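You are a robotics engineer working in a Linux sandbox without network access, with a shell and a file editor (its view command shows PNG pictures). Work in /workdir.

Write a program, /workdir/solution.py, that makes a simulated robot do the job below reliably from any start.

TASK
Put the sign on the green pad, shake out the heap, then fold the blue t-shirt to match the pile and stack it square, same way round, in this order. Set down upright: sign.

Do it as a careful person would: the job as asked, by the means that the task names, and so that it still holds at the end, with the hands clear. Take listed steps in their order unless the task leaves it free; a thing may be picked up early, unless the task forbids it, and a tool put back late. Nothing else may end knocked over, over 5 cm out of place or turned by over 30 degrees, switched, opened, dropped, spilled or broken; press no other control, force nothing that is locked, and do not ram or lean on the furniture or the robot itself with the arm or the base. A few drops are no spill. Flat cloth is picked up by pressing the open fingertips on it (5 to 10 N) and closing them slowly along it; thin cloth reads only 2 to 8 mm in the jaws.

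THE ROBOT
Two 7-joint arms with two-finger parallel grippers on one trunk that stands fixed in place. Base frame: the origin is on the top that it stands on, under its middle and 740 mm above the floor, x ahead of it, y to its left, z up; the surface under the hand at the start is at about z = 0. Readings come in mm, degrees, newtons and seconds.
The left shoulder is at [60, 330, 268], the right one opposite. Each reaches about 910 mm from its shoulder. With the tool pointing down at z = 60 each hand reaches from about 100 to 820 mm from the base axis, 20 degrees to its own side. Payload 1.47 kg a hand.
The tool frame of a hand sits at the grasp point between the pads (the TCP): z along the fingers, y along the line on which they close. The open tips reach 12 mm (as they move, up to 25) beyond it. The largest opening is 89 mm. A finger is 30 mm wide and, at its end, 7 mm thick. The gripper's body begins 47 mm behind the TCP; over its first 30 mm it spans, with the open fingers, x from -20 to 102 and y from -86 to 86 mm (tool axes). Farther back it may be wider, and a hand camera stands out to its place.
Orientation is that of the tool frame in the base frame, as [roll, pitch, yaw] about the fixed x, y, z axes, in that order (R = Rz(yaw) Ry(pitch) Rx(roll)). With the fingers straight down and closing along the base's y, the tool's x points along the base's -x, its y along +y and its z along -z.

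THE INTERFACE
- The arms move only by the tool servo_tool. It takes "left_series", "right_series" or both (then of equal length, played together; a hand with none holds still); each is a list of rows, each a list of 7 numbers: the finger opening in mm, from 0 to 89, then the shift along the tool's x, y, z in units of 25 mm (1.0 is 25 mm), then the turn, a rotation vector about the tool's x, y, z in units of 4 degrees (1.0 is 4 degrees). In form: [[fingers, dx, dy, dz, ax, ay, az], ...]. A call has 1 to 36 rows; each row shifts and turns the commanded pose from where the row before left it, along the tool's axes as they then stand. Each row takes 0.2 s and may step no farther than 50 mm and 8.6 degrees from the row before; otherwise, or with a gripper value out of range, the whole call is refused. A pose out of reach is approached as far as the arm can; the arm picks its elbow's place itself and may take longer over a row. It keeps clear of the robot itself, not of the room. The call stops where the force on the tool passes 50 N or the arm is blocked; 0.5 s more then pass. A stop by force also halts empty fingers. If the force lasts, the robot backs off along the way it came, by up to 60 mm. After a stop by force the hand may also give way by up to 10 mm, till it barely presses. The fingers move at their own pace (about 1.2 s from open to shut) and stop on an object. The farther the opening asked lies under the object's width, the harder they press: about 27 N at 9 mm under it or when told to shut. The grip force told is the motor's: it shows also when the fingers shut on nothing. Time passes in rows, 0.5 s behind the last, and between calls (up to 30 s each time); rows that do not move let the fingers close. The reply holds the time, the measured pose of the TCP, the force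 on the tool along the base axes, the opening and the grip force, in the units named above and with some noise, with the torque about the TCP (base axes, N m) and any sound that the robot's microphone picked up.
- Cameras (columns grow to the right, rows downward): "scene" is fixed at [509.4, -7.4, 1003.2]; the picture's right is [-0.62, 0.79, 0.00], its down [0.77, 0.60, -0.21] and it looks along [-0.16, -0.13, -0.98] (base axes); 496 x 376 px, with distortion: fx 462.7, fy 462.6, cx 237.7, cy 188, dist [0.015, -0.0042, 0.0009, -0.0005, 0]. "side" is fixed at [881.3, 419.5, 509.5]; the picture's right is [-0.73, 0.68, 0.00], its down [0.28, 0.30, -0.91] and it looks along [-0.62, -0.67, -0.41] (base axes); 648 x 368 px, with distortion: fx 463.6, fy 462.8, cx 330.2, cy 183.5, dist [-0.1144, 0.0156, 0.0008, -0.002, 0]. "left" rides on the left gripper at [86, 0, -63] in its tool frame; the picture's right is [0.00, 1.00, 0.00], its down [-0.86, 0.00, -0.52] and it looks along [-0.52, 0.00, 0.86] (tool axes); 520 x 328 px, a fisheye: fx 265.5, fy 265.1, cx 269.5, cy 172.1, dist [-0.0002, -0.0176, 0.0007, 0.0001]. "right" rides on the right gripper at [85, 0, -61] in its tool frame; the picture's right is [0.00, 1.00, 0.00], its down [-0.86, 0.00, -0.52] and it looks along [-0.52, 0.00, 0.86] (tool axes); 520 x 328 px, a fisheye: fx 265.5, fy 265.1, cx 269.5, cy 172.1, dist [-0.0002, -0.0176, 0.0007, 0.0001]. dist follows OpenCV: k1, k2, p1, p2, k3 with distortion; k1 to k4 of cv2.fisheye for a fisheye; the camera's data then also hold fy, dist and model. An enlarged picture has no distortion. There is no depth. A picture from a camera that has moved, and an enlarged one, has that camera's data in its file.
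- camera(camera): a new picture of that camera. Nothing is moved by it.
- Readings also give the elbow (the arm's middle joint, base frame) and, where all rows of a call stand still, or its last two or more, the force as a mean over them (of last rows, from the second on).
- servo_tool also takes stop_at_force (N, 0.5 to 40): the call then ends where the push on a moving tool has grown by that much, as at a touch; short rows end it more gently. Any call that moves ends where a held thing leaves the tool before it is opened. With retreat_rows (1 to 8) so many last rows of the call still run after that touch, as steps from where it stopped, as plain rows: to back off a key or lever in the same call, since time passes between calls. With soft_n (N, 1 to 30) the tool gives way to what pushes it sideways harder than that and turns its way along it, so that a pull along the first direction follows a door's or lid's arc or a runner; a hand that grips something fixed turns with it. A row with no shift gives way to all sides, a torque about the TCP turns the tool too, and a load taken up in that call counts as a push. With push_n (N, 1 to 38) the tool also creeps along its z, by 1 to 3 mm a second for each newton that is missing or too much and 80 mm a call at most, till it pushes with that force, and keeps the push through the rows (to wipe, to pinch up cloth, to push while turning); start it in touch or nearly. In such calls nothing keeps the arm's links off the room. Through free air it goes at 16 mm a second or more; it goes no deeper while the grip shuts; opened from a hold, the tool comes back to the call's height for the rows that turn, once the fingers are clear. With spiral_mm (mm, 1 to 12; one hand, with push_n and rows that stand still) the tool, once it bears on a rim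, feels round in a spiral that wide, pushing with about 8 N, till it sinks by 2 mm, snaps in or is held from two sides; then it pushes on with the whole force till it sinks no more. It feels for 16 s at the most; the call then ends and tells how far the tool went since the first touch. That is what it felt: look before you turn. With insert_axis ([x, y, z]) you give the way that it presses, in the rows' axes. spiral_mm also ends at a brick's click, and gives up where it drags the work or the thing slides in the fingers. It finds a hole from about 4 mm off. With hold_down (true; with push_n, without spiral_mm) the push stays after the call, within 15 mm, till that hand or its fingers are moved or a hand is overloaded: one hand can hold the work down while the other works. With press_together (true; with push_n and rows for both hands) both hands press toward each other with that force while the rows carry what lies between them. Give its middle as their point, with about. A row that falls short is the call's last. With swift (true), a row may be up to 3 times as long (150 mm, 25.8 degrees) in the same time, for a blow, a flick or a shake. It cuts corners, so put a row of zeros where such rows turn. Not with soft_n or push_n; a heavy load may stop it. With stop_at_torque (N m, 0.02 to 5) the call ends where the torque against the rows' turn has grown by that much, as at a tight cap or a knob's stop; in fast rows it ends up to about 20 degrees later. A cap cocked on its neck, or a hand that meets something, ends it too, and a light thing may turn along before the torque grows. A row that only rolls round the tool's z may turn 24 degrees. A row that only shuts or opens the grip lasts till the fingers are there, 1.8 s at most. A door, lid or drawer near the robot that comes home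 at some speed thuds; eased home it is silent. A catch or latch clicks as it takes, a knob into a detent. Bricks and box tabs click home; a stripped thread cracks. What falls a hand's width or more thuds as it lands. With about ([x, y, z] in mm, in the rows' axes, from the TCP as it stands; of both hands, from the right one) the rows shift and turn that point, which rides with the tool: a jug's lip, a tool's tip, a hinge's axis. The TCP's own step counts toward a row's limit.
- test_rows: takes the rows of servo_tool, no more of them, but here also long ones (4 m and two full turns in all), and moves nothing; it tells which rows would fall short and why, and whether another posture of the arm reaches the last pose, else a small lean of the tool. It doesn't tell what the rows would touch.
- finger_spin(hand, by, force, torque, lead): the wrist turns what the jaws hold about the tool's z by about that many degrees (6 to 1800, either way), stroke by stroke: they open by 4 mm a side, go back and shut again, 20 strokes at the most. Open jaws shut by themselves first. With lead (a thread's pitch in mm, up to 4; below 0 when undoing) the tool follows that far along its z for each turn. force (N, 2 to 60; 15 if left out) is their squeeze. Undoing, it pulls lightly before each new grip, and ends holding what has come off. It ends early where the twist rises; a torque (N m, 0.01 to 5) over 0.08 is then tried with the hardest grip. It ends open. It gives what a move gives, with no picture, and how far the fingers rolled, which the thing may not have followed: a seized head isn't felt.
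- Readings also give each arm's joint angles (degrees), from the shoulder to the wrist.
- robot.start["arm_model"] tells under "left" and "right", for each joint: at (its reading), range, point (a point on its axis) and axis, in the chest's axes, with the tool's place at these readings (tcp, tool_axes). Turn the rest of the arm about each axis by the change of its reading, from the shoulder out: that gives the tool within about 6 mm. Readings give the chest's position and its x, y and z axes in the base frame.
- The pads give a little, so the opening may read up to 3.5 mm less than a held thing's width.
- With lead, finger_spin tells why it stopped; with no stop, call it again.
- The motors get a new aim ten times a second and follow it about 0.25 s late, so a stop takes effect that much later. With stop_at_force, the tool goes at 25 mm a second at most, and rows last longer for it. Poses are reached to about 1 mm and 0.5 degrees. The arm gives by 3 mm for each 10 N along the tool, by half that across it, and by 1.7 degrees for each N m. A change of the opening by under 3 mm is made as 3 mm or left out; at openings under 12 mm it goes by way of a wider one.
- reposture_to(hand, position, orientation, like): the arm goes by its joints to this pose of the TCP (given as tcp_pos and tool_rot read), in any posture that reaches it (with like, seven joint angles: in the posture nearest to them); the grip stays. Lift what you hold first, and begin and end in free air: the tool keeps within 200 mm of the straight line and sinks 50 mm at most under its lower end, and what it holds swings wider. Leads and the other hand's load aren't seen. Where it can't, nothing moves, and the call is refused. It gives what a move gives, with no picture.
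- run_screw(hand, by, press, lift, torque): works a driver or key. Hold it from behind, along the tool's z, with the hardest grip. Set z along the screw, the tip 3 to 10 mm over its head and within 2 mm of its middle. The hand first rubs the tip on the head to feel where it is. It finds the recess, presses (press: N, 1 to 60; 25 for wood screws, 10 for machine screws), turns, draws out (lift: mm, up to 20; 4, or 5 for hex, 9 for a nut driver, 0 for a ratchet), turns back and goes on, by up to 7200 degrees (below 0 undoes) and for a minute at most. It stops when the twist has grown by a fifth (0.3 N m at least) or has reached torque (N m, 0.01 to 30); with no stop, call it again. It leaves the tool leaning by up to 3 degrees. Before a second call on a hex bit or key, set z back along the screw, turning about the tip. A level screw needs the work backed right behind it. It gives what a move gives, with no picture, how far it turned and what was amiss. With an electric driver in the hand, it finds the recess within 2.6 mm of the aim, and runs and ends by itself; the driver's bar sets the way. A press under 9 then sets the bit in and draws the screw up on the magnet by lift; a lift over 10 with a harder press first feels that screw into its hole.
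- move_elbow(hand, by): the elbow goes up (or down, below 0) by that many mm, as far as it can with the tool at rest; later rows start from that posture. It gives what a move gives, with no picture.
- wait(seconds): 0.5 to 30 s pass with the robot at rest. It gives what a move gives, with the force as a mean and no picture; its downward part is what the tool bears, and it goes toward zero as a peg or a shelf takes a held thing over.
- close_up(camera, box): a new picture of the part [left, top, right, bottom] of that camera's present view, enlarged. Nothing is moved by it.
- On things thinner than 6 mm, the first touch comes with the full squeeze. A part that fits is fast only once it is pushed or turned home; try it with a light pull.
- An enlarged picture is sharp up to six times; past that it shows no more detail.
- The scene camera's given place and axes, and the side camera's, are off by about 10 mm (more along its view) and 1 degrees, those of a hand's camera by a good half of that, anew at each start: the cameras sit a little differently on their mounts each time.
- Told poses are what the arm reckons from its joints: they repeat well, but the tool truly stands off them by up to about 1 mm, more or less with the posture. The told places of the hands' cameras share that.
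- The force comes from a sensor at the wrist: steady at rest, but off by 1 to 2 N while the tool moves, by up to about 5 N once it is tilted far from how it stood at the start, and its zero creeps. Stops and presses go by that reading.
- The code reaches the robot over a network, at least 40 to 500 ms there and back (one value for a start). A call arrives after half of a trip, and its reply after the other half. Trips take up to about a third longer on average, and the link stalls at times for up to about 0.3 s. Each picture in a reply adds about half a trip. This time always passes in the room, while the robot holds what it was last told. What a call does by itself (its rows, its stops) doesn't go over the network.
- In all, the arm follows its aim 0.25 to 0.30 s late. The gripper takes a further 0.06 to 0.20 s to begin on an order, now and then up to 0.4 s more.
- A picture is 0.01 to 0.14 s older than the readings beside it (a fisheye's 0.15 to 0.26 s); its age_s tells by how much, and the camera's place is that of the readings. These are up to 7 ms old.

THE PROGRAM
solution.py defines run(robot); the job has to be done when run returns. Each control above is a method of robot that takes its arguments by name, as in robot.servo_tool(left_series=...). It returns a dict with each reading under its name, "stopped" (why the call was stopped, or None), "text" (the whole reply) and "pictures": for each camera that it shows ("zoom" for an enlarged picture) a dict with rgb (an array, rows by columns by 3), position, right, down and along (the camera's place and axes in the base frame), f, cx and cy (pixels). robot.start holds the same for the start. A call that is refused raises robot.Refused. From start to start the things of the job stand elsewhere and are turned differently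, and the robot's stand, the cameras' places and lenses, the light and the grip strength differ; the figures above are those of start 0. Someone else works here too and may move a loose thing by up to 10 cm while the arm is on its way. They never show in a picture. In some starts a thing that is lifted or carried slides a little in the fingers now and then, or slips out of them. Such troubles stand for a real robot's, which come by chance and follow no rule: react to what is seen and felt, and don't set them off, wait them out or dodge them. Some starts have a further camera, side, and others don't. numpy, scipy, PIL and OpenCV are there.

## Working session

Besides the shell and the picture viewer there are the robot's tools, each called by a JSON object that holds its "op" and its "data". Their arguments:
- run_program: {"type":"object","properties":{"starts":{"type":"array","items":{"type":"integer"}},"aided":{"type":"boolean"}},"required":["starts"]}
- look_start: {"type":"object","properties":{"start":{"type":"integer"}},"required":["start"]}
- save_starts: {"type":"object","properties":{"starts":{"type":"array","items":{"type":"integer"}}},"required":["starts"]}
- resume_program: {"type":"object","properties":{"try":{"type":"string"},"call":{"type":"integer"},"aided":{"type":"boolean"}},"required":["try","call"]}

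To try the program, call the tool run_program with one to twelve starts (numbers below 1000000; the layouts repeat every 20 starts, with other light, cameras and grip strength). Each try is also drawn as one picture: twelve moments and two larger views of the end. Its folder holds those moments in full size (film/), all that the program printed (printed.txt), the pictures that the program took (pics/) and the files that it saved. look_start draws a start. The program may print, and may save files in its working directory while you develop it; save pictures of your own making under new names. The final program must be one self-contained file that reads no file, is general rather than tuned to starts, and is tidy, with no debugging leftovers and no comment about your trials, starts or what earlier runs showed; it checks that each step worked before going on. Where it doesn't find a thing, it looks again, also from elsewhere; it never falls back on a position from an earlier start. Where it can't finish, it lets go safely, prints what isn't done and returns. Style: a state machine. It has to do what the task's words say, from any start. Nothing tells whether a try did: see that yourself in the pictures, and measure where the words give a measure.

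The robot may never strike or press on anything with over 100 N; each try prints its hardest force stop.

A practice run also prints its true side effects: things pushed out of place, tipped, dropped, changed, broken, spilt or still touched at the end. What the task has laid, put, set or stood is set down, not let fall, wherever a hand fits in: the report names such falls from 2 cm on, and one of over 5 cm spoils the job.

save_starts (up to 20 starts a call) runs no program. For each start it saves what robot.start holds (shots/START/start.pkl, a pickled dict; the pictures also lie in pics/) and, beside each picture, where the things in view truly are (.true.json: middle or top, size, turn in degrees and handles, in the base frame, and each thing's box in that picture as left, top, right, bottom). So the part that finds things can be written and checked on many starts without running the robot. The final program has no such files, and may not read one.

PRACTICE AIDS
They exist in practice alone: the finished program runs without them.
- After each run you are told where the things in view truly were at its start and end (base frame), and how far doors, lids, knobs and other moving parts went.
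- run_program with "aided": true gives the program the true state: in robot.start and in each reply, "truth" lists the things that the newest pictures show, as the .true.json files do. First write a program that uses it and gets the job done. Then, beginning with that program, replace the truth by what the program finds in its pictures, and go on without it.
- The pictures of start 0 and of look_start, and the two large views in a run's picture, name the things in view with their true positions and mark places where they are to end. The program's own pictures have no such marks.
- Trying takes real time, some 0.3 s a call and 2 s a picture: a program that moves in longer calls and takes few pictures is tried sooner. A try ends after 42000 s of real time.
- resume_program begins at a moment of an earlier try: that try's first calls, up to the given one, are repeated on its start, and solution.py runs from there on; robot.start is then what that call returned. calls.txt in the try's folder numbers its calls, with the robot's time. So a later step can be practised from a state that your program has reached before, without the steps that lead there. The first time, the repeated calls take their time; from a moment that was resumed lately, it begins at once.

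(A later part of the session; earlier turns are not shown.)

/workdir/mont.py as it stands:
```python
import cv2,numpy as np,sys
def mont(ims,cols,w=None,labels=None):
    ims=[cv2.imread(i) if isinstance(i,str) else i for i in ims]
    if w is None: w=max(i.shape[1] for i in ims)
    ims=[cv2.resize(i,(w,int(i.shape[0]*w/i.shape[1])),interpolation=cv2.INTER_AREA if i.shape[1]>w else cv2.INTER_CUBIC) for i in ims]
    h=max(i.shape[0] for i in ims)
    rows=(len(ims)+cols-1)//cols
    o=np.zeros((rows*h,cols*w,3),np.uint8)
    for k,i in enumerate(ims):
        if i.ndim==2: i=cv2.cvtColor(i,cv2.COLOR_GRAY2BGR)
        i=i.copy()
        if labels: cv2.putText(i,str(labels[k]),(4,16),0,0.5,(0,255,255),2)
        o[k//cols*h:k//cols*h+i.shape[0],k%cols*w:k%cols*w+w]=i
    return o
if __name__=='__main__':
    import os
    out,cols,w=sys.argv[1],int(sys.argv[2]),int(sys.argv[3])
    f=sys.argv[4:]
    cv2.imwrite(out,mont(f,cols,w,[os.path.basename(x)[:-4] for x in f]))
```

```bash
cd /workdir; cat src/see.py; cat src/dev.py
```

```text
# The top view: a grid over the table.
CELL = 2.0
ORIGIN = vec(-20, -760)
GRID = ORIGIN + CELL * np.moveaxis(np.indices((410, 690)), 0, -1)

# The things. The flat t-shirt's frame has x across it, toward the wearer's left when it lies face up,
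# and y from the hem toward the collar, where it is zero.
SIGN_SIZE = vec(80, 26, 40)
PAD_TOP = 6.0
LENGTH = 672.0
HALF_OUTLINE = vec([0, -17], [45, -12], [74, 1], [92, -14], [143, -35], [200, -59], [363, -168], [293, -288],
                   [240, -281], [235, -LENGTH])
SHOULDER_LINE, SLEEVE_END, HEM_CORNER = HALF_OUTLINE[2:7], HALF_OUTLINE[6], HALF_OUTLINE[-1]
SPOT = vec(0, -236)
OUTLINE = np.vstack([HALF_OUTLINE[::-1], HALF_OUTLINE[1:] * [-1, 1]])
PRINT_AREA = vec([-75, -150], [75, -150], [75, -325], [-75, -325])


def cell(xy):
    return (np.asarray(xy, float)[..., :2] - ORIGIN) / CELL


def sample(layer, xy):
    return ndimage.map_coordinates(layer.astype(np.float32), cell(np.atleast_2d(xy)).T, order=1)


def region(polygon):
    mask = np.zeros(GRID.shape[:2], np.uint8)
    return cv2.fillPoly(mask, [np.rint(cell(polygon)[:, ::-1]).astype(np.int32)], 1) > 0


def morph(mask, operation, radius):
    size = 2 * round(radius / CELL) + 1
    return cv2.morphologyEx(mask.astype(np.uint8), operation,
                            cv2.getStructuringElement(cv2.MORPH_ELLIPSE, (size, size))) > 0


def area(mask):
    return mask.sum() * CELL ** 2


def blobs(mask, least):
    """The connected parts of a mask, their holes filled, the largest first."""
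    labels, count = ndimage.label(ndimage.binary_fill_holes(mask))
    sizes = np.bincount(labels.ravel())[1:] * CELL ** 2
    return [labels == k + 1 for k in np.argsort(-sizes) if sizes[k] >= least]


class Box:
    """A rectangle on the table; its heading is that of its long side."""

    def __init__(self, centre, size, direction):
        self.centre, self.size, self.heading = np.asarray(centre, float), np.asarray(size, float), direction

    @classmethod
    def around(cls, mask):
        centre, size, direction = cv2.minAreaRect(GRID[mask].astype(np.float32))
        return cls(centre, sorted(size)[::-1], wrap(direction + 90 * (size[1] > size[0]), 180))

    def place(self, local):
        return self.centre + turned(local, self.heading)

    def local(self, xy):
        return turned(np.asarray(xy)[..., :2] - self.centre, -self.heading)

    def region(self, margin=0.0):
        return region(self.place(vec([1, 1], [-1, 1], [-1, -1], [1, -1]) * (self.size / 2 + margin)))


def tones(rgb):
    """Blueness, greenness and brightness, as logarithms."""
    r, g, b = np.moveaxis(np.log(np.maximum(rgb, 0) + 4), -1, 0)
    return np.stack([b - r, g - r, (r + g + b) / 3], -1)


def resample(camera, points):
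    pixels = camera.project(points).astype(np.float32)
    rgb = cv2.GaussianBlur(camera.rgb.astype(np.float32), (0, 0), 0.6)
    inside = ((pixels > 1) & (pixels < vec(*rgb.shape[1::-1]) - 2)).all(-1)
    return cv2.remap(rgb, pixels[..., 0], pixels[..., 1], cv2.INTER_CUBIC), inside


def level(xy, z):
    return np.concatenate([xy, np.full(xy.shape[:-1] + (1,), z)], -1)


def table_tone(camera, known=None):
    """The tones of the bare table in a picture; all colours are judged against them."""
    rgb, inside = resample(camera, level(GRID[70:330:2, ::2], 0.0))
    t = tones(rgb)[inside]
    if known is None:
        return np.median(t[t[:, 0] < np.percentile(t[:, 0], 50)], 0)
    t = t[(np.abs(t[:, :2] - known[:2]) < [0.22, 0.1]).all(1)]
    return np.median(t, 0) if len(t) > 300 else known


class TopView:
    """What some pictures show of one level plane, sorted by colour."""

    def __init__(self, cameras, z):
        points = level(GRID, z)
        best, tone = np.zeros(GRID.shape[:2]), np.zeros(points.shape)
        for camera in cameras:
            rgb, inside = resample(camera, points)
            t = tones(rgb) - camera.table
            fingers = morph(morph((t[..., 2] < -1.15) & (t[..., 0] < 0.7), cv2.MORPH_OPEN, 8), cv2.MORPH_DILATE, 8)
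            worth = inside * np.where(fingers, 1e-3, 1.0) * (camera.pos[2] - z) ** 2 / \
                np.linalg.norm(points - camera.pos, axis=-1) ** 3
            tone[worth > best] = t[worth > best]
            best = np.maximum(best, worth)
        blue, green, bright = np.moveaxis(tone, -1, 0)
        self.tone = tone  # dev
        self.bare = (best > 0) & (np.abs(blue) < 0.3) & (np.abs(green) < 0.16) & (bright > -1.2)
        core = morph((blue > 0.8) & (blue - green > 0.46), cv2.MORPH_OPEN, 4)
        self.blue = morph(core, cv2.MORPH_DILATE, 4) & (blue > 0.55)
        self.red = (green < -0.38) & (green < blue / 2 - 0.25)
        self.green = morph((green > 0.26) & (green > blue / 2 + 0.02) & (bright > -1.2), cv2.MORPH_OPEN, 6)
        self.orange = (blue < -0.4) & (green > blue / 2)
        self.pale = (best > 0) & (blue < 0.8) & (bright > -0.45)


def edge_points(mask, step=8.0):
    """Evenly spaced points of a mask's outline, with their outward normals."""
    contours, _ = cv2.findContours(mask.astype(np.uint8), cv2.RETR_EXTERNAL, cv2.CHAIN_APPROX_NONE)
    line = ORIGIN + CELL * max(contours, key=len)[:, 0, ::-1]
    points, normals = along_outline(ndimage.gaussian_filter1d(line, 1.5, axis=0, mode="wrap"), step)
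    return points + normals * CELL / 2, normals


def along_outline(polygon, step):
    line = np.vstack([polygon, polygon[:1]])
    run = np.append(0, np.cumsum(np.linalg.norm(np.diff(line, axis=0), axis=1)))
    at = np.arange(0, run[-1], step)
    points, ahead, behind = (np.stack([np.interp((at + d) % run[-1], run, line[:, i]) for i in (0, 1)], -1)
                             for d in (0, 6, -6))
    sense = np.sign(np.sum(line[:-1, 0] * line[1:, 1] - line[1:, 0] * line[:-1, 1]))
    normals = turned(ahead - behind, -90) * sense
    return points, normals / np.maximum(np.linalg.norm(normals, axis=1, keepdims=True), 1e-9)


MODEL, MODEL_NORMALS = along_outline(OUTLINE, 8.0)


class Cloth:
    """The t-shirt's footprint, and the part of its outline that borders on the bare table."""

    def __init__(self, view, mask):
        self.mask = mask
        inner = morph(mask, cv2.MORPH_ERODE, 10)
        self.ink = view.pale & inner
        self.spot = next((GRID[spot].mean(0) for spot in blobs(view.orange & inner, 400)), None)
        self.outline, normals = edge_points(mask)
        self.free = sample(view.bare, self.outline + 8 * normals) > 0.5
        self.outward = normals
        self.points, self.normals = self.outline[self.free], normals[self.free]

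    def edge(self, start, direction, within=60.0):
        """Where a line from inside the cloth leaves it, looking that far to either side of start."""
        line = start + np.arange(-within, within, 1.0)[:, None] * direction
        inside = sample(self.mask, line) > 0.5
        leaves = np.flatnonzero(inside[:-1] & ~inside[1:])
        return line[min(leaves, key=lambda k: abs(k - within))] if len(leaves) else None

    def grab(self, tip):
        """A place just inside a point of the outline, and the way from there into the cloth."""
        inward = unit(GRID[self.mask & (np.linalg.norm(GRID - tip, axis=-1) < 55)].mean(0) - tip)
        return tip + 22 * inward, inward

    def corner(self, near, outward):
        """The grab at the corner that points a given way near a place."""
        return self.grab(max(self.outline, key=lambda p: p @ outward - 3 * max(gap(p, near) - 60, 0)))

    def tips(self):
        """Grabs at the points that stick out of the footprint, the most marked first."""
        depth = ndimage.distance_transform_edt(self.mask) * CELL
        core = GRID[depth >= min(70.0, 0.7 * depth.max())]
        out, nearest = spatial.cKDTree(core).query(self.outline)
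        peaks = np.flatnonzero(out == ndimage.maximum_filter1d(out, 15, mode="wrap"))
        return [self.grab(self.outline[k]) for k in sorted(peaks, key=lambda k: -out[k])]


class Lie:
    """The flat t-shirt's outline, or a part of it, laid where it best meets the visible edges of the cloth."""

    def __init__(self, cloth, origin, turn, part=1.0, spot_weight=3.0):
        self.cloth, self.origin, self.turn = cloth, np.array(origin, float), float(turn)
        tree = spatial.cKDTree(np.hstack([cloth.points, 25 * cloth.normals]))
        for tolerance in (26, 20, 15, 12, 12):
            points, normals = self.place(MODEL), turned(MODEL_NORMALS, self.turn)
            distance, k = tree.query(np.hstack([points, 25 * normals]))
            goals, weight = cloth.points[k], np.maximum(1 - (distance / tolerance) ** 2, 0) * part
            if cloth.spot is not None:
                points, goals = np.vstack([points] + [self.place(SPOT)] * 2), np.vstack([goals] + [cloth.spot] * 2)
                normals = np.vstack([normals, np.eye(2)])
                weight = np.append(weight, [spot_weight * max(self.spot_match(), 0)] * 2)
            pivot = np.average(points, 0, weight + 1e-6)
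            slope = np.column_stack([normals, np.sum(turned(points - pivot, 90) * normals, 1) / 200]) * weight[:, None]
            miss = np.sum((goals - points) * normals, 1) * weight
            move = np.linalg.solve(slope.T @ slope + 0.3 * np.eye(3), slope.T @ miss)
            self.origin = pivot + move[:2] + turned(self.origin - pivot, math.degrees(move[2] / 200))
            self.turn = wrap(self.turn + math.degrees(move[2] / 200))
        distance, _ = tree.query(np.hstack([self.place(MODEL), 25 * turned(MODEL_NORMALS, self.turn)]))
        self.met = distance < 18
        self.stray = area(cloth.mask & ~morph(region(self.place(OUTLINE)), cv2.MORPH_DILATE, 14))
        self.face_up = area(cloth.ink & region(self.place(PRINT_AREA))) > 500
        self.score = 8 * np.maximum(1 - (distance / 20) ** 2, 0).sum() - self.stray / 60 + 150 * self.spot_match()

    def place(self, local):
        return self.origin + turned(local, self.turn)

    def local(self, xy):
        return turned(np.asarray(xy)[..., :2] - self.origin, -self.turn)

    def spot_match(self):
        return 0.0 if self.cloth.spot is None else max(1 - (gap(self.place(SPOT), self.cloth.spot) / 60) ** 2, -1)

    def shows(self, local, radius):
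        """The share of the outline near a point of the flat t-shirt that is seen where it should be."""
        return self.met[np.linalg.norm(MODEL - local, axis=1) < radius].mean()

    def covered(self, half_width, top, bottom):
        """The share of a stripe down the t-shirt's middle in which there is cloth."""
        stripe = vec([-half_width, top], [half_width, top], [half_width, bottom], [-half_width, bottom])
        return self.cloth.mask[region(self.place(stripe))].mean()

    def at_end(self, end):
        """The fit of the shoulders alone (end 1) or of the lower body alone (end -1), since cloth shears."""
        if end > 0:
            return Lie(self.cloth, self.origin, self.turn, MODEL[:, 1] > -110, 0.5)
        return Lie(self.cloth, self.origin, self.turn, MODEL[:, 1] < -300)

    @classmethod
    def find(cls, cloth, possible=lambda lie: True):
        if len(cloth.points) < 20:
            return None
        middle = cloth.points.mean(0)
        votes = np.zeros((90, 120, 120), np.float32)
        pivot = vec(0, -LENGTH / 2)
        for k in range(90):
            i, j = np.nonzero(turned(MODEL_NORMALS, 4 * k) @ cloth.normals.T > 0.96)
            bins = np.rint((cloth.points[j] - turned(MODEL[i] - pivot, 4 * k) - middle) / 8 + 60).astype(int)
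            bins = bins[((bins >= 0) & (bins < 120)).all(1)]
            np.add.at(votes[k], (bins[:, 0], bins[:, 1]), 1)
        votes = ndimage.gaussian_filter(votes, (0.5, 1, 1), mode="wrap")
        peaks = np.argwhere((votes == ndimage.maximum_filter(votes, (5, 7, 7), mode="wrap")) & (votes > 0))
        peaks = sorted(peaks, key=lambda p: -votes[tuple(p)])[:24]
        seeds = [(middle + (p[1:] - 60) * 8 - turned(pivot, 4 * p[0]), 4 * p[0]) for p in peaks]
        if cloth.spot is not None:
            seeds += [(cloth.spot - turned(SPOT, turn), turn) for turn in range(-12, 61, 6)]
        return max(filter(possible, (cls(cloth, *seed) for seed in seeds)), key=lambda lie: lie.score, default=None)


class Packet(Box):
    """The rectangle of a partly or wholly folded t-shirt; its heading is toward the collar."""

    def __init__(self, cloth, direction):
        for _ in range(3):
            points, normals = turned(cloth.outline, -direction), turned(cloth.outward, -direction)
            sides = [points[normals[:, 1] * side > 0.9] for side in (1, -1)]
            direction += math.degrees(np.mean([np.polyfit(*side.T, 1)[0] for side in sides if len(side) > 5] or 0))
        left, right = (np.median(side[:, 1]) for side in sides)
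        top, bottom = points[:, 0].max(), np.median(points[normals[:, 0] < -0.9, 0])
        super().__init__(turned([top + bottom, left + right], direction) / 2, (top - bottom, left - right), direction)
        self.excess = (np.abs(self.local(cloth.outline)) - self.size / 2).max()

    def below_collar(self, distance, aside=0.0):
        return self.place((self.size[0] / 2 - distance, aside))


class Eyes:
    """The hands' cameras, and what is learnt about their mounts."""

    def __init__(self, arms):
        self.arms = arms
        self.fix = {h: np.zeros(6) for h in HANDS}
        self.table = {h: None for h in HANDS}
        self.mount = {}
        for h in HANDS:
            camera, r = Camera(arms.robot.start["pictures"][h]), arms.axes(h)
            self.mount[h] = (r.T @ (camera.pos - arms.aim[h][:3]), camera.axes @ r)

    def camera(self, hand, picture):
        camera = Camera(picture, self.fix[hand])
        if self.table[hand] is None:
            self.table[hand] = table_tone(camera)
        camera.table = table_tone(camera, self.table[hand])
        return camera

    def look(self, hand):
        return self.camera(hand, self.arms.robot.camera(camera=hand)["pictures"][hand])

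    def look_from(self, poses, *before):
        self.arms.go(*before, {**poses, "step": 110}, {"rows": 2})
        return [self.look(h) for h in poses]

    def over(self, hand, xy, z=520.0):
        """A pose from which the camera looks down on a place, clear of the fingers."""
        lean = np.clip((gap(xy, SHOULDER[hand]) - 170) / 8, 8, 24)
        beyond = (z + 105) * math.tan(math.radians(24 - lean)) - toward(lean) @ [86, -88]
        return reach(hand, np.asarray(xy[:2]) + toward(radial(hand, xy)) * beyond, z, lean=lean)

    def aimed(self, hand, place, twist, target, aside):
        """The pose at a place that shows a target at a given offset from the picture's middle."""
        offset, axes = self.mount[hand]

        def miss(lean):
            r = tool_axes(pose(place, place[2], twist, lean))
            return axes @ r.T @ unit(target - place - r @ offset) - unit([*aside, 1])
        return pose(place, place[2], twist, optimize.least_squares(miss, toward(twist) * 30).x)

    def calibrate(self, shots, spot):
        """Finds how the cameras sit on their mounts from many views of one spot; returns the spot's place."""
        seen = [(h, camera.picture, camera.project(found)) for h, camera in shots
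                for found in [orange_spot(camera, spot)] if found is not None]
        spread = np.tile(vec(0.5, 0.5, 0.5, 4, 4, 4), 2)

        def misses(x):
            fix = dict(zip(HANDS, x[3:].reshape(2, 6)))
            return np.concatenate([x[3:] / spread] + [(Camera(picture, fix[h]).project(x[:3]) - pixel) / 0.5
                                                      for h, picture, pixel in seen])
        if len(seen) < 6:
            return None
        x = optimize.least_squares(misses, np.append(spot, np.zeros(12)), loss="soft_l1", f_scale=3).x
        self.fix = dict(zip(HANDS, x[3:].reshape(2, 6)))
        say("calib", len(seen), x.round(2).tolist(), np.abs(misses(x)[12:]).max() * .5, np.std(misses(x)[12:]) * .5)  # dev
        return x[:3]


def orange_spot(camera, near, within=60):
    """The middle of the print's orange spot, on the level of the point near which it is sought."""
    patch = near[:2] + np.moveaxis(np.indices((2 * within + 1,) * 2), 0, -1) - within
    rgb, inside = resample(camera, level(patch, near[2]))
    t = tones(rgb) - camera.table
    labels, count = ndimage.label(inside & (t[..., 0] < 0.1))
    warm = rgb[..., 0] - rgb[..., 2]
    for k in 1 + np.argsort(-np.bincount(labels.ravel())[1:]):
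        spot = labels == k
        halo = ndimage.binary_dilation(spot, iterations=7)
        rim = ndimage.binary_dilation(halo, iterations=3) & ~halo
        if 150 < spot.sum() < 2000 and inside[rim].all() and (t[rim, 0] > 0.6).mean() > 0.85:
            weight = np.clip((warm[halo] - np.median(warm[rim])) / (warm[spot].max() - np.median(warm[rim])), 0.25, 0.75)
            return np.append(np.average(patch[halo], 0, weight - 0.25), near[2])
    return None


import pickle, os, sys, re, json, time
T0 = time.time()
START = int(re.search(r"start(\d+)", os.getcwd()).group(1)) if "start" in os.getcwd() else 0
MOCK = os.getcwd().startswith("/tmp")
class Rec:
    """records every call for development"""
    def __init__(self, robot, limit=1e9):
        self._r = robot; self.start = robot.start; self.Refused = robot.Refused; self.log = []; self.limit = limit; self.full = False
        self._save("start", {}, robot.start)
    def _save(self, name, kw, r):
        self.log.append((name, kw, {k: ({c: {a: b for a, b in p.items() if a != "rgb"} for c, p in v.items()} if k == "pictures" else v) for k, v in r.items()}, time.time() - T0))
        pickle.dump(self.log, open("rec.pkl", "wb"))
        for c, p in r.get("pictures", {}).items():
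            os.makedirs("raw", exist_ok=True)
            pickle.dump(p, open(f"raw/{len(self.log)-1:03d}_{c}.pkl", "wb"))
        for t in r.get("truth", None) or []:
            if name == "camera" and t.get("name", "").startswith("blue"):
                say(f"   #{len(self.log)-1} truth", np.array(t["own_corners"]).astype(int).tolist(), "neck", np.array(t["neck"]).astype(int).tolist(), "top", t["top_z"], "open", t["lies_open"])
                if self.full: say("     ", {k: v for k, v in t.items() if k not in ("own_corners", "neck", "box")})
    def __getattr__(self, name):
        if name.startswith("__"): raise AttributeError(name)
        def f(**kw):
            if time.time() - T0 > self.limit or os.path.exists("/workdir/STOP") or (not MOCK and len(os.listdir("/workdir/flags")) >= BATCH): raise TimeoutError
            r = getattr(self._r, name)(**kw); self._save(name, kw, r); return r
        return f
LOGF = open("log.txt", "w")
def say(*x):
    print(*x, file=LOGF, flush=True)
def log(a, tag, hands=HANDS):
    r = a.last
    say(f" #{len(a.robot.log)-1} {sys._getframe(2).f_code.co_name} real {time.time()-T0:.0f} t={r.get('time')}", (r.get('stopped') or '')[:70], *[l[:230] for l in r["text"].split("\n") if "reach" in l or "sound" in l],
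        *[f"| {h[0]} {a.measured(h, a.aim[h][3]).round().astype(int).tolist()} F{r.get(h+'_force')} w{r.get(h+'_gripper_width')}" for h in hands])
def keep(job, name):
    os.makedirs("states", exist_ok=True)
    d = {k: v for k, v in job.__dict__.items() if k not in ("arms", "eyes", "cameras", "view")}
    plain = lambda v: ("Box", v.centre, v.size, v.heading) if isinstance(v, Box) else v
    pickle.dump(dict(job={k: plain(v) for k, v in d.items() if not isinstance(v, (Lie, Cloth)) and not callable(v)}, aim=job.arms.aim, grip=job.arms.grip, fix=job.eyes.fix, table=job.eyes.table, mount=job.eyes.mount),
                open(f"states/{len(job.arms.robot.log)-1:03d}_{name}.pkl", "wb"))
def restore(robot, path):
    s = pickle.load(open(path, "rb"))
    job = Job.__new__(Job); job.arms = Arms(robot); job.eyes = Eyes.__new__(Eyes); job.eyes.arms = job.arms
    job.__dict__.update({k: Box(*v[1:]) if isinstance(v, tuple) and v and isinstance(v[0], str) and v[0] == "Box" else v for k, v in s["job"].items()})
    job.cloth = job.lie = None
    job.arms.aim, job.arms.grip = s["aim"], s["grip"]
    job.eyes.fix, job.eyes.table, job.eyes.mount = s["fix"], s["table"], s["mount"]
    return job
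def drive(job, state, stop=()):
    while state and state.__name__ not in stop:
        name = state.__name__
        job.visits[name] = job.visits.get(name, 0) + 1
        say("==", name, job.visits[name]); keep(job, name)
        job.arms.robot.full = name == "check_stack"
        if job.visits[name] > 7: break
        try: state = state()
        except Slipped: say("SLIPPED"); state = job.recover
def guarded(f):
    def run(robot):
        try: f(robot)
        except TimeoutError: say("TIMEOUT"); print("timeout")
        except Exception as e:
            import traceback; say(traceback.format_exc()); print("EXC", repr(e)[:100])
            if MOCK: raise
        flag(None)
    return run
BATCH = 6
def flag(job):
    if not MOCK: open(f"/workdir/flags/{START}", "w").close()
def peek(job):
    r = job.arms.robot
    try: r.camera(camera="side")
    except r.Refused: r.camera(camera="scene")
def picture(job, view):
    n = len(job.arms.robot.log) - 1; c, l = job.cloth, job.lie
    if c: say(f"   #{n} cloth area {area(c.mask):.0f} ink {area(c.ink):.0f}", *([f"lie {l.origin.round()} turn {wrap(l.turn):.1f} score {l.score:.0f} stray {l.stray:.0f} up {l.face_up} neck {l.shows((0, 0), 130):.2f} hem {l.shows((0, -LENGTH), 200):.2f} seam {l.shows((-198, -60), 70):.2f} cov {l.covered(130, -45, -620):.3f}"] if l else []))
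    u, w, br = np.moveaxis(view.tone + vec(-.6, -.19, 5.0), -1, 0); r = br - (u + w) / 3
    im = np.ascontiguousarray(np.clip(np.exp(np.stack([r + u, r + w, r], -1)) - 4, 0, 255).astype(np.uint8))
    P = lambda p: tuple(np.rint(cell(p)[::-1]).astype(int).tolist())
    if c:
        for p, f in zip(c.outline, c.free): cv2.circle(im, P(p), 0, (255, 255, 255) if f else (255, 0, 255), -1)
    if l:
        for p, m in zip(l.place(MODEL), l.met): cv2.circle(im, P(p), 1, (0, 255, 0) if m else (0, 0, 255), -1)
    os.makedirs("seen", exist_ok=True); cv2.imwrite(f"seen/{n:03d}.png", im[40:380, 210:660][::-1, ::-1])
```

```bash
cd /workdir; cat mock.py; echo ------; cat e6.py; echo ------; cat e6m.py; echo ------; cat e7.py; echo -----; sed -n '/def stack/,/def check_stack/p' v/job_016.py
```

```text
"""kinematic mock with a crude renderer and a scripted cloth"""
import sys,os,pickle,json,shutil,numpy as np,cv2
from scipy.spatial.transform import Rotation as Ro
st=int(sys.argv[1]); shutil.rmtree(f'/tmp/m/start{st}',ignore_errors=True); os.makedirs(f'/tmp/m/start{st}'); os.chdir(f'/tmp/m/start{st}')
G={}; exec(open(sys.argv[2] if len(sys.argv)>2 else '/workdir/solution.py').read(),G)
S=pickle.load(open(f'/workdir/shots/{st%20}/start.pkl','rb'))
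tr={}
for f in ('scene','side','right'):
    for t in json.load(open(f'/workdir/shots/{st%20}/pics/000_{f}.true.json'))['things']: tr.setdefault(t['name'],t)
turned,vec,OUT=G['turned'],G['vec'],G['OUTLINE']; L=G['LENGTH']
rng=np.random.default_rng(st)
def rect(c,s,yaw): return np.array(c[:2])+turned(vec([1,1],[-1,1],[-1,-1],[1,-1])*s[:2]/2,yaw)
def layer(items):
    im=np.zeros((2000,1400,4),np.uint8)
    for poly,col in items:
        if len(poly)==3 and np.isscalar(poly[0]): cv2.circle(im,(int(poly[0]+300),int(poly[1]+1100)),int(poly[2]),(*col,255),-1)
        else: cv2.fillPoly(im,[np.rint(np.asarray(poly)+[300,1100]).astype(np.int32)],(*col,255))
    return im
BLUE=(52,78,118)
def clip(poly,n,d):
    out=[]
    for p,q in zip(poly,np.roll(poly,-1,0)):
        a,b=p@n-d,q@n-d
        if a<=0: out.append(p)
        if a*b<0: out.append(p+(q-p)*a/(a-b))
    return np.array(out)
def shirt(poly,o,t):
    P=lambda q:o+turned(q,t); c=P(vec(0,-240))
    return [(P(poly),BLUE),(P(vec([-60,-160],[60,-160],[60,-185],[-60,-185])),(200,200,195)),((*c,46),(200,200,195)),((*c,38),BLUE),((*c,17),(225,130,40))]
class R:
    Refused=ValueError; start=S
    def __init__(s):
        s.p={h:np.array(S[h+'_tcp_pos']) for h in('left','right')}; s.R={h:Ro.from_euler('xyz',S[h+'_tool_rot'],degrees=True).as_matrix() for h in s.p}; s.t=0
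        s.w={h:89. for h in s.p}; s.stage=0; s.held=False; s.sign=[np.array(tr['sign']['centre'][:2]),tr['sign']['yaw'],0]; s.mount={}; s.rays={}
        for h in s.p:
            c=G['Camera'](S['pictures'][h]); s.mount[h]=(s.R[h].T@(c.pos-s.p[h]),c.axes@s.R[h],rng.normal(size=6)*[.45,.45,.45,4,4,4])
            v,u=np.indices(c.rgb.shape[:2]); u=(u-c.c[0])/c.f[0]; v=(v-c.c[1])/c.f[1]; r=np.hypot(u,v)+1e-9; t=r.copy(); k=c.dist
            for _ in range(8): t=r/np.polyval([k[3],k[2],k[1],k[0],1],t*t)
            s.rays[h]=np.stack([u/r*np.sin(t),v/r*np.sin(t),np.cos(t)],-1)
    def tip(s,h): return s.p[h]+25*s.R[h][:,2]
    def rep(s,txt=''):
        r=dict(S); r.pop('pictures'); r['text']=txt; r['time']=round(s.t,1); r['stopped']=None
        for h in s.p:
            r[h+'_tcp_pos']=s.p[h].tolist(); r[h+'_tool_rot']=Ro.from_matrix(s.R[h]).as_euler('xyz',degrees=True).tolist()
            r[h+'_gripper_width']=25.5 if s.held and h=='right' else max(s.w[h],4.); r[h+'_grasp_force']=25 if r[h+'_gripper_width']>s.w[h] else 0
        return r
    def servo_tool(s,swift=False,**k):
        txt=''; assert not (swift and 'push_n' in k)
        for h in s.p:
            rows=k.get(h+'_series') or []
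            assert len(rows)<=36
            for x in rows:
                m=3 if swift else 1
                assert np.linalg.norm(x[1:4])*25<=50*m and np.linalg.norm(x[4:])*4<=8.6*m and 0<=x[0]<=89,(x,swift)
                s.p[h]=s.p[h]+s.R[h]@np.array(x[1:4])*25; s.R[h]=s.R[h]@Ro.from_rotvec(np.array(x[4:])*4,degrees=True).as_matrix(); s.w[h]=x[0]
                z=s.R[h][:,2]; w=s.p[h]-247*z-G['SHOULDER'][h]; al=w@z; d=np.hypot(al,np.linalg.norm(w-al*z)-76)
                if d>640: txt+=f'{h} reach {d:.0f} {s.tip(h).round()} '
                if s.tip(h)[2]<-.5: txt+=f'reach BELOW {h} '
                if h=='right':
                    if s.held and x[0]>26: s.held=False; s.sign=[s.tip(h)[:2],G['heading'](s.R[h][:,0]),6]
                    elif x[0]<25 and np.linalg.norm(s.tip(h)-[*s.sign[0],18])<12: s.held=True
            if rows: n=len(rows)
        if 'push_n' in k: s.stage+=1; s.t+=2
        s.t+=n*.2+.9
        return s.rep(txt)
    def scene(s):
        p=tr.get('folded tour t-shirt',dict(centre=[375,-426,35],yaw=91)); pad=tr['green pad']; o=np.array(p['centre'][:2])+turned(vec(0,186),p['yaw'])
        folded=lambda:clip(clip(clip(OUT,vec(1,0),143),vec(-1,0),143),vec(0,-1),372)
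        st=s.stage; O=vec(420-20*(st>3),440)
        if st==0: cloth=[((386,15,105),BLUE),(rect((450,110),vec(110,70),50),BLUE)]
        elif st==1: cloth=[(vec([380,-60],[410,-60],[470,150],[470,450],[330,450],[330,30],[370,20]),BLUE)]
        elif st==2: cloth=shirt(clip(OUT,G['unit']((504,-598)),G['unit']((504,-598))@vec(363,-168)+10),vec(400,330),46)
        elif st==3: cloth=shirt(clip(OUT,vec(-1,0),215),O,0)
        elif st==4: cloth=shirt(clip(OUT,vec(-1,0),143),vec(330,437),0)[:1]
        elif st==5: cloth=shirt(clip(clip(OUT,vec(-1,0),143),vec(1,0),143),vec(330,437),1)[:1]
        elif st==6: cloth=shirt(clip(clip(clip(OUT,vec(-1,0),143),vec(1,0),143),vec(0,-1),368),vec(355,288),1)[:1]
        else: cloth=[]
        if st in(3,4): cloth[0]=(clip(cloth[0][0],vec(1,0),662),BLUE)
        sg=[] if s.held else [(s.sign[2]+z,layer([(rect(s.sign[0],vec(80,26),s.sign[1]),(190,55,50))])) for z in(0,10,20,30,40)]
        out=[(0,layer([(vec([-140,-900],[655,-900],[655,510],[-140,510]),(200,165,108))])),(3,layer(cloth)),(6,layer([(rect(pad['top'],vec(130,56),pad['yaw']),(85,130,95))])),
             *sg,(20,layer(shirt(folded(),o+[-6,8],p['yaw']-2))),(37,layer(shirt(folded(),o,p['yaw'])))]
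        if st>6: out.append((55,layer(shirt(folded(),o+[4,-3],p['yaw']))))
        return sorted(out,key=lambda x:x[0])
    def camera(s,camera):
        s.t+=.2; pic=dict(S['pictures'][camera])
        if camera in s.p:
            o,ax,f=s.mount[camera]; pic['position']=s.p[camera]+s.R[camera]@o; pic['right'],pic['down'],pic['along']=ax@s.R[camera].T
            c=G['Camera'](pic,f); d=s.rays[camera]@c.axes; im=np.full(d.shape,(140,140,135),np.float32)
            for z,lay in s.scene():
                q=c.pos+d*((z-c.pos[2])/np.minimum(d[...,2],-1e-3))[...,None]
                m=cv2.remap(lay,(q[...,0]+300).astype(np.float32),(q[...,1]+1100).astype(np.float32),cv2.INTER_LINEAR).astype(np.float32)
                im=im*(1-m[...,3:]/255)+m[...,:3]
            pic['rgb']=np.clip(im+rng.normal(size=im.shape)*2,0,255).astype(np.uint8)
        return dict(stopped=None,text='',pictures={camera:pic})
    def wait(s,seconds): s.t+=seconds; return s.rep()
r=R(); G['run'](r); print('mock end t',round(r.t),'true fix',{h:m[2].round(2).tolist() for h,m in r.mount.items()})
------
V = dict(line=(150, 133), width=284, inset=20, take=(70, 27), sweep0=55, corner=19, hem=12, sweep1=60, h1=10, length=365,
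         jaw=64, depth=108, beyond=3, drift=0, taut=0, over=172, flip=130, touch=25, last=180, lean=55, height=20, open=26, out=45, rise=4)
V.update({4: dict(),
          8: dict(lean=25, height=12, open=36, rise=0, again=1, over=140),
          12: dict(jaw=76, drift=8, depth=115, lean=40, height=16, take=(70, 31)),
          7: dict(jaw=56, depth=102, flip=110, touch=15, lean=60, over=120, corner=16),
          16: dict(jaw=72, depth=120, flip=150, touch=35, last=190, lean=40, height=16, open=34, take=(74, 31)),
          11: dict(jaw=64, drift=12, lean=15, height=12, open=44, out=40, rise=0, line=(152, 128))}.get(START, {}))
@guarded
def run(robot):
    robot = Rec(robot, 11000)
    job = Job(robot); say(V)
    drive(job, job.survey)
------
_LEGS = []
_go = Arms.go
def _go2(self, *legs, **o):
    _LEGS.append((len(self.robot.log), sys._getframe(1).f_code.co_name + "/" + sys._getframe(2).f_code.co_name, legs, dict(o))); pickle.dump(_LEGS, open("/workdir/v/legs.pkl", "wb"))
    return _go(self, *legs, **o)
Arms.go = _go2
------
V = {}
@guarded
def run(robot):
    robot = Rec(robot, 900)
    job = Job(robot); a = job.arms
    def study(): pass
    job.study = study
    drive(job, job.survey, ("study",))
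    for n, nm, legs, o in pickle.load(open(f"/workdir/v/legs{START}.pkl", "rb")):
        if n < 84 or "push_n" in o: continue
        o.pop("stop_at_force", None)
        if n == 95: legs = [{h: a.aim[h] + [0, SIDE[h] * 5, 0, 0, 0, 0] for h in HANDS}]
        out = []
        for leg in legs:
            leg = {k: (v.copy() if k in HANDS else v) for k, v in leg.items()}
            hs = [h for h in HANDS if h in leg]
            near = any(gap(leg[h], (380, 30)) < 235 for h in hs) or 73 <= n <= 92
            for h in hs:
                leg[h][2] = max(leg[h][2], 175 if near else 18)
            out.append(leg)
        for part in ([out] if n < 92 else [[l] for l in out if any(h in l for h in HANDS)]):
            a.go(*part, **o); say("      n", n, nm, {h: part[-1][h].round().tolist() for h in HANDS if h in part[-1]}, [a.last[h + "_joint angles"] for h in HANDS])
        if n in (94, 97, 99, 101): peek(job)
-----
    def stack(self):
        """Takes the packet through all layers at its open end, lets it hang and lays it face up on the pile."""
        packet = self.see_packet()
        self.look_at_pile()
        up, jaw = toward(packet.heading), V["jaw"]
        twists = [packet.heading - 90 + twist for twist in (0, 10)]
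        aside = packet.size[1] / 2 - V["aside"]
        edges = {h: self.cloth.edge(packet.below_collar(25, SIDE[h] * aside), up) for h in HANDS}
        say("edges", [packet.local(e).round() for e in edges.values()])  # dev
        if not self.pinch({h: (edges[h] - (jaw / 2 - 3) * up, twist) for h, twist in zip(HANDS, twists)},
                          jaw, 6, push=8, lean=-V["lean"] * up, closing=(1, 1, 1, 0.66, 0.66, 0.33, 0.33, 0)):
            self.let_go(*HANDS, opening=jaw)
            return self.stack
        peek(self)  # dev
        pile, top, span = self.pile, self.pile_top + 9, self.span()
        turn = pile.heading - packet.heading
        depth = packet.size[0] / 2 - np.mean([packet.local(edge)[0] for edge in edges.values()]) + jaw - 3
        hanging = packet.size[0] - depth

        def at(middle, z, share=1.0):
            return pair(middle, z, span + 4, np.add(twists, share * turn), packet.heading + 90 + share * turn)
        self.carry(at(packet.below_collar(depth - 10), 90, 0), at(packet.below_collar(depth + 110), 250, 0),
                   at(packet.below_collar(depth + 170), 400, 0), {"rows": 2})
        peek(self)  # dev
        far = pile.size[0] / 2 - 2 - (372 - packet.size[0]) / 2
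        self.carry(at(pile.place((-10, 160)), 410, 0.6), at(pile.place((far - 60, 0)), 390),
                   {**at(pile.place((far - 10, 0)), top + hanging + 35), "step": 25}, {"rows": 2})
        peek(self)  # dev
        self.carry(at(pile.place((far - 10, 0)), top + hanging - 5), at(pile.place((far - hanging + 45, 0)), top + 70),
                   {**at(pile.place((far - hanging + 4, 0)), top + 20), "step": 20}, step=35)
        peek(self)  # dev
        back = -toward(pile.heading)
        self.let_go(*HANDS, opening=V["open"], sweep=vec(*(V["sweep2"] * back), V["h2"] - 20, 0, *(15 * back)) if V["sweep2"] else None)
        return self.check_stack

    def check_stack(self):
```

```bash
cd /workdir; ls runs | tail -30 | tr '\n' ' '; echo; for s in 8 12 7 16 11; do echo "--- $s"; sed -n '/== fold_hem/,/== stack/p' runs/019_start$s/log.txt | cut -c1-250 | grep -v truth; done | head -80; head -1 runs/016_start*/log.txt | cut -c1-330; cat t5.py tools.py
```

```text
012_start6 013_start0 014_start15 015_start0 015_start1 015_start2 015_start3 015_start4 015_start5 016_start11 016_start12 016_start16 016_start4 016_start7 016_start8 017_start11 017_start12 017_start16 017_start4 017_start7 017_start8 018_start11 018_start16 018_start4 019_start11 019_start12 019_start16 019_start4 019_start7 019_start8 
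--- 8
--- 12
--- 7
== fold_hem 1
 #75 look_from real 3786 t=166.4  | l [381, 247, 518, -14, 14, -3] F[0.3, 0.7, -0.4] w36.0 | r [310, -70, 517, 46, 17, 17] F[-0.2, 0.3, 0.1] w36.0
   #77 cloth area 184880 ink 0
packet [353. 100.] [674. 285.] 87.4 15
hem [[-344.0, -99.0], [-339.0, 114.0]]
 #78 pinch real 3836 t=170.2  | l [437, -238, 4, -12, 0, 0] F[0.1, -0.3, 1.1] w40.0 | r [224, -223, 6, -3, 0, 0] F[-0.4, 0.3, 0.3] w40.0
 #79 pinch real 3991 t=173.2  | l [439, -238, 4, -12, 0, 0] F[0.8, 1.5, 6.1] w4.3 | r [226, -222, 4, -3, 0, 0] F[-0.1, 0.8, 5.9] w3.6
 #80 carry real 4098 t=176.3  | l [439, -244, 336, -13, 10, -15] F[0.5, 0.4, -1.5] w4.1 | r [223, -235, 338, -3, 0, 0] F[-0.3, 0.4, -0.4] w3.6
   #81 cloth area 116488 ink 0
collar [359. 227.]
 #82 carry real 4240 t=180.8  | l [462, 117, 22, -13, 0, 0] F[0.0, -0.5, 0.9] w4.1 | r [244, 126, 23, -3, 0, 0] F[-0.2, -0.2, 0.4] w3.6
 #83 let_go real 4377 t=184.4  | l [465, 176, 96, -13, 0, 0] F[0.1, -0.1, -0.1] w36.0 | r [247, 185, 97, -3, 0, 0] F[-0.2, 0.1, 0.1] w35.6
== stack 1
--- 16
== fold_hem 1
 #75 look_from real 3599 t=166.4  | l [379, 250, 518, -14, 14, -4] F[-0.3, -0.6, -0.4] w35.6 | r [311, -70, 518, 46, 17, 17] F[-0.1, 0.6, -0.1] w36.1
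   #77 cloth area 182084 ink 0
packet [347. 104.] [676. 279.] 88.5 12
hem [[-342.0, -98.0], [-343.0, 113.0]]
 #78 pinch real 3630 t=170.7  | l [433, -228, 5, -12, 0, 0] F[-0.4, -0.6, 1.2] w39.6 | r [225, -225, 6, -2, 0, 0] F[0.0, -0.1, 0.5] w40.5
 #79 pinch real 3750 t=174.2  | l [434, -228, 5, -12, 0, 0] F[-0.6, 0.8, 6.0] w3.5 | r [227, -224, 4, -2, 0, 0] F[-0.1, -0.1, 6.4] w4.8
 #80 carry real 3932 t=177.4  | l [435, -238, 336, -11, 10, -15] F[-0.3, -0.5, -0.5] w3.5 | r [226, -232, 338, -1, 0, 0] F[0.2, 0.0, -0.5] w4.4
   #81 cloth area 124788 ink 332
collar [351. 232.]
 #82 carry real 4103 t=182.1  | l [452, 125, 21, -12, 0, 0] F[-0.4, -1.0, 0.4] w3.5 | r [241, 129, 22, -2, 0, 0] F[0.4, -0.4, 0.2] w4.4
 #83 let_go real 4221 t=185.5  | l [454, 184, 95, -12, 0, 0] F[0.0, -0.4, -0.1] w35.6 | r [242, 190, 96, -1, 0, 0] F[0.2, 0.0, -0.1] w35.6
== stack 1
--- 11
==> runs/016_start11/log.txt <==
{'width': 284, 'inset': 20, 'take': (70, 26), 'sweep0': 55, 'hem': 12, 'sweep1': 60, 'h1': 14, 'length': 348, 'jaw': 56, 'aside': 26, 'lean': 3, 'open': 40, 'sweep2': 80, 'h2': 10, 'h3': 6}

==> runs/016_start12/log.txt <==
{'width': 284, 'inset': 12, 'take': (62, 20), 'sweep0': 55, 'hem': 12, 'sweep1': 60, 'h1': 10, 'length': 356, 'jaw': 84, 'aside': 20, 'lean': 3, 'open': 56, 'sweep2': 105, 'h2': 8, 'h3': 4}

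==> runs/016_start16/log.txt <==
{'width': 284, 'inset': 20, 'take': (62, 20), 'sweep0': 70, 'hem': 18, 'sweep1': 75, 'h1': 10, 'length': 360, 'jaw': 78, 'aside': 20, 'lean': 0, 'open': 30, 'sweep2': 100, 'h2': 5, 'h3': 5}

==> runs/016_start4/log.txt <==
{'width': 284, 'inset': 20, 'take': (62, 20), 'sweep0': 55, 'hem': 18, 'sweep1': 60, 'h1': 14, 'length': 356, 'jaw': 72, 'aside': 20, 'lean': 3, 'open': 40, 'sweep2': 100, 'h2': 10, 'h3': 8}

==> runs/016_start7/log.txt <==
{'width': 284, 'inset': 12, 'take': (55, 12), 'sweep0': 55, 'hem': 12, 'sweep1': 60, 'h1': 14, 'length': 352, 'jaw': 66, 'aside': 20, 'lean': 3, 'open': 50, 'sweep2': 0, 'h2': 10, 'h3': 10}

==> runs/016_start8/log.txt <==
{'width': 284, 'inset': 20, 'take': (62, 12), 'sweep0': 55, 'hem': 18, 'sweep1': 60, 'h1': 18, 'length': 352, 'jaw': 62, 'aside': 20, 'lean': 0, 'open': 40, 'sweep2': 90, 'h2': 16, 'h3': 10}
import sys
from tools import *
run=sys.argv[1]; state=sys.argv[2]; starts=sys.argv[3:]
ims=[];lab=[]
def stretch(im):
    g=im.astype(np.float32); return np.clip((g-10)*1.7,0,255).astype(np.uint8)
for s in starts:
    fs=sorted(glob.glob(f'runs/{run}_start{s}/states/???_{state}.pkl'))
    if not fs: continue
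    k=int(os.path.basename(fs[-1])[:3])
    i=[int(os.path.basename(f)[:3]) for f in sorted(glob.glob(f'runs/{run}_start{s}/raw/*_left.pkl'))]; i=[x for x in i if x>k][0]
    a,b=cams(f'{run}_start{s}',i,i+1)
    if state=='stack': X,Y,sc,mid=(160,560),(-130,330),0.75,60
    elif state=='fold_hem': X,Y,sc,mid=(150,560),(-290,490),0.85,100
    else: X,Y,sc,mid=(130,700),(-310,520),1.3,100
    A=ortho(a,12,X,Y,sc,False); B=ortho(b,12,X,Y,sc,False); n=int((Y[1]-mid)/sc); A[:,n:]=B[:,n:]
    ims.append(stretch(A)); lab.append(f'{s}:{i}')
cv2.imwrite('v/a.jpg',mont(ims,2 if state=='fold_hem' else 3,None,lab))
import pickle,glob,os,sys,cv2,json,time,numpy as np
exec(open('/workdir/src/base.py').read()); exec(open('/workdir/src/see.py').read())
from mont import mont
def cam(f,fix=np.zeros(6)):
    c=Camera(pickle.load(open(f,'rb')),fix); c.table=table_tone(c,table_tone(c)); return c
def ortho(c,z=0,x=(-200,800),y=(-700,800),s=1.5,grid=True):
    xs=np.arange(x[1],x[0],-s); ys=np.arange(y[1],y[0],-s)
    X,Y=np.meshgrid(xs,ys,indexing='ij')
    uv=c.project(np.stack([X,Y,np.full_like(X,z)],-1)).astype(np.float32)
    im=cv2.remap(np.ascontiguousarray(c.rgb[...,::-1]),uv[...,0],uv[...,1],cv2.INTER_CUBIC)
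    if grid:
        for gx in range(int(np.ceil(x[0]/100))*100,x[1],100):
            for gy in range(int(np.ceil(y[0]/100))*100,y[1],100):
                p=(int((y[1]-gy)/s),int((x[1]-gx)/s)); cv2.circle(im,p,2,(0,255,255) if gx and gy else (0,0,255),-1)
    return im
def sheet(run,pat,out='v/a.jpg',cols=3,w=600):
    fs=[f for f in sorted(glob.glob(f'/workdir/runs/{run}/raw/*.pkl')) if any(p in os.path.basename(f) for p in pat) and '000_' not in f]
    cv2.imwrite(out,mont([np.ascontiguousarray(pickle.load(open(f,'rb'))['rgb'][...,::-1]) for f in fs],cols,w,[os.path.basename(f)[:-4] for f in fs]))
def draw(view,cloth=None,lie=None,pts=(),crop=(60,760,-620,560),s=1.0):
    u,w,br=np.moveaxis(view.tone+vec(-.6,-.19,5.0),-1,0); r=br-(u+w)/3
    im=np.clip(np.exp(np.stack([r+u,r+w,r],-1))-4,0,255).astype(np.uint8)
    im=np.ascontiguousarray(cv2.resize(im,None,fx=s,fy=s,interpolation=cv2.INTER_CUBIC))
    P=lambda p:tuple(np.rint((cell(p)[::-1]+.5)*s-.5).astype(int).tolist())
    if cloth is not None:
        for p,f in zip(cloth.outline,cloth.free): cv2.circle(im,P(p),1 if s>1.4 else 0,(255,255,255) if f else (255,0,255),-1)
    if lie is not None:
        for p,m in zip(lie.place(MODEL),lie.met): cv2.circle(im,P(p),1,(0,255,0) if m else (0,0,255),-1)
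    for k,p in enumerate(pts): cv2.circle(im,P(p),4,(0,255,255) if k==0 else (255,255,0),1)
    a=P((crop[0],crop[2])); b=P((crop[1],crop[3]))
    return np.ascontiguousarray(im[a[1]:b[1],a[0]:b[0]][::-1,::-1])
def fixes(run):
    return pickle.load(open(sorted(glob.glob(f'/workdir/runs/{run}/states/*'))[-1],'rb'))
def cams(run,*idx):
    s=fixes(run); out=[]
    for i in idx:
        f=glob.glob(f'/workdir/runs/{run}/raw/{i:03d}_*.pkl')[0]; h=f[:-4].split('_')[-1]
        c=Camera(pickle.load(open(f,'rb')),s['fix'].get(h,np.zeros(6))); c.table=table_tone(c,s['table'].get(h)); out.append(c)
    return out
def cloth_of(run,*idx,z=4):
    s=fixes(run)['job']; cs=cams(run,*idx); view=TopView(cs,z); on=GRID[...,0]<s['far_edge']; view.bare&=on
    m=blobs(view.blue&on&~Box(*s['pile'][1:]).region(25),5000)[0]
    return cs,view,Cloth(view,m)
```

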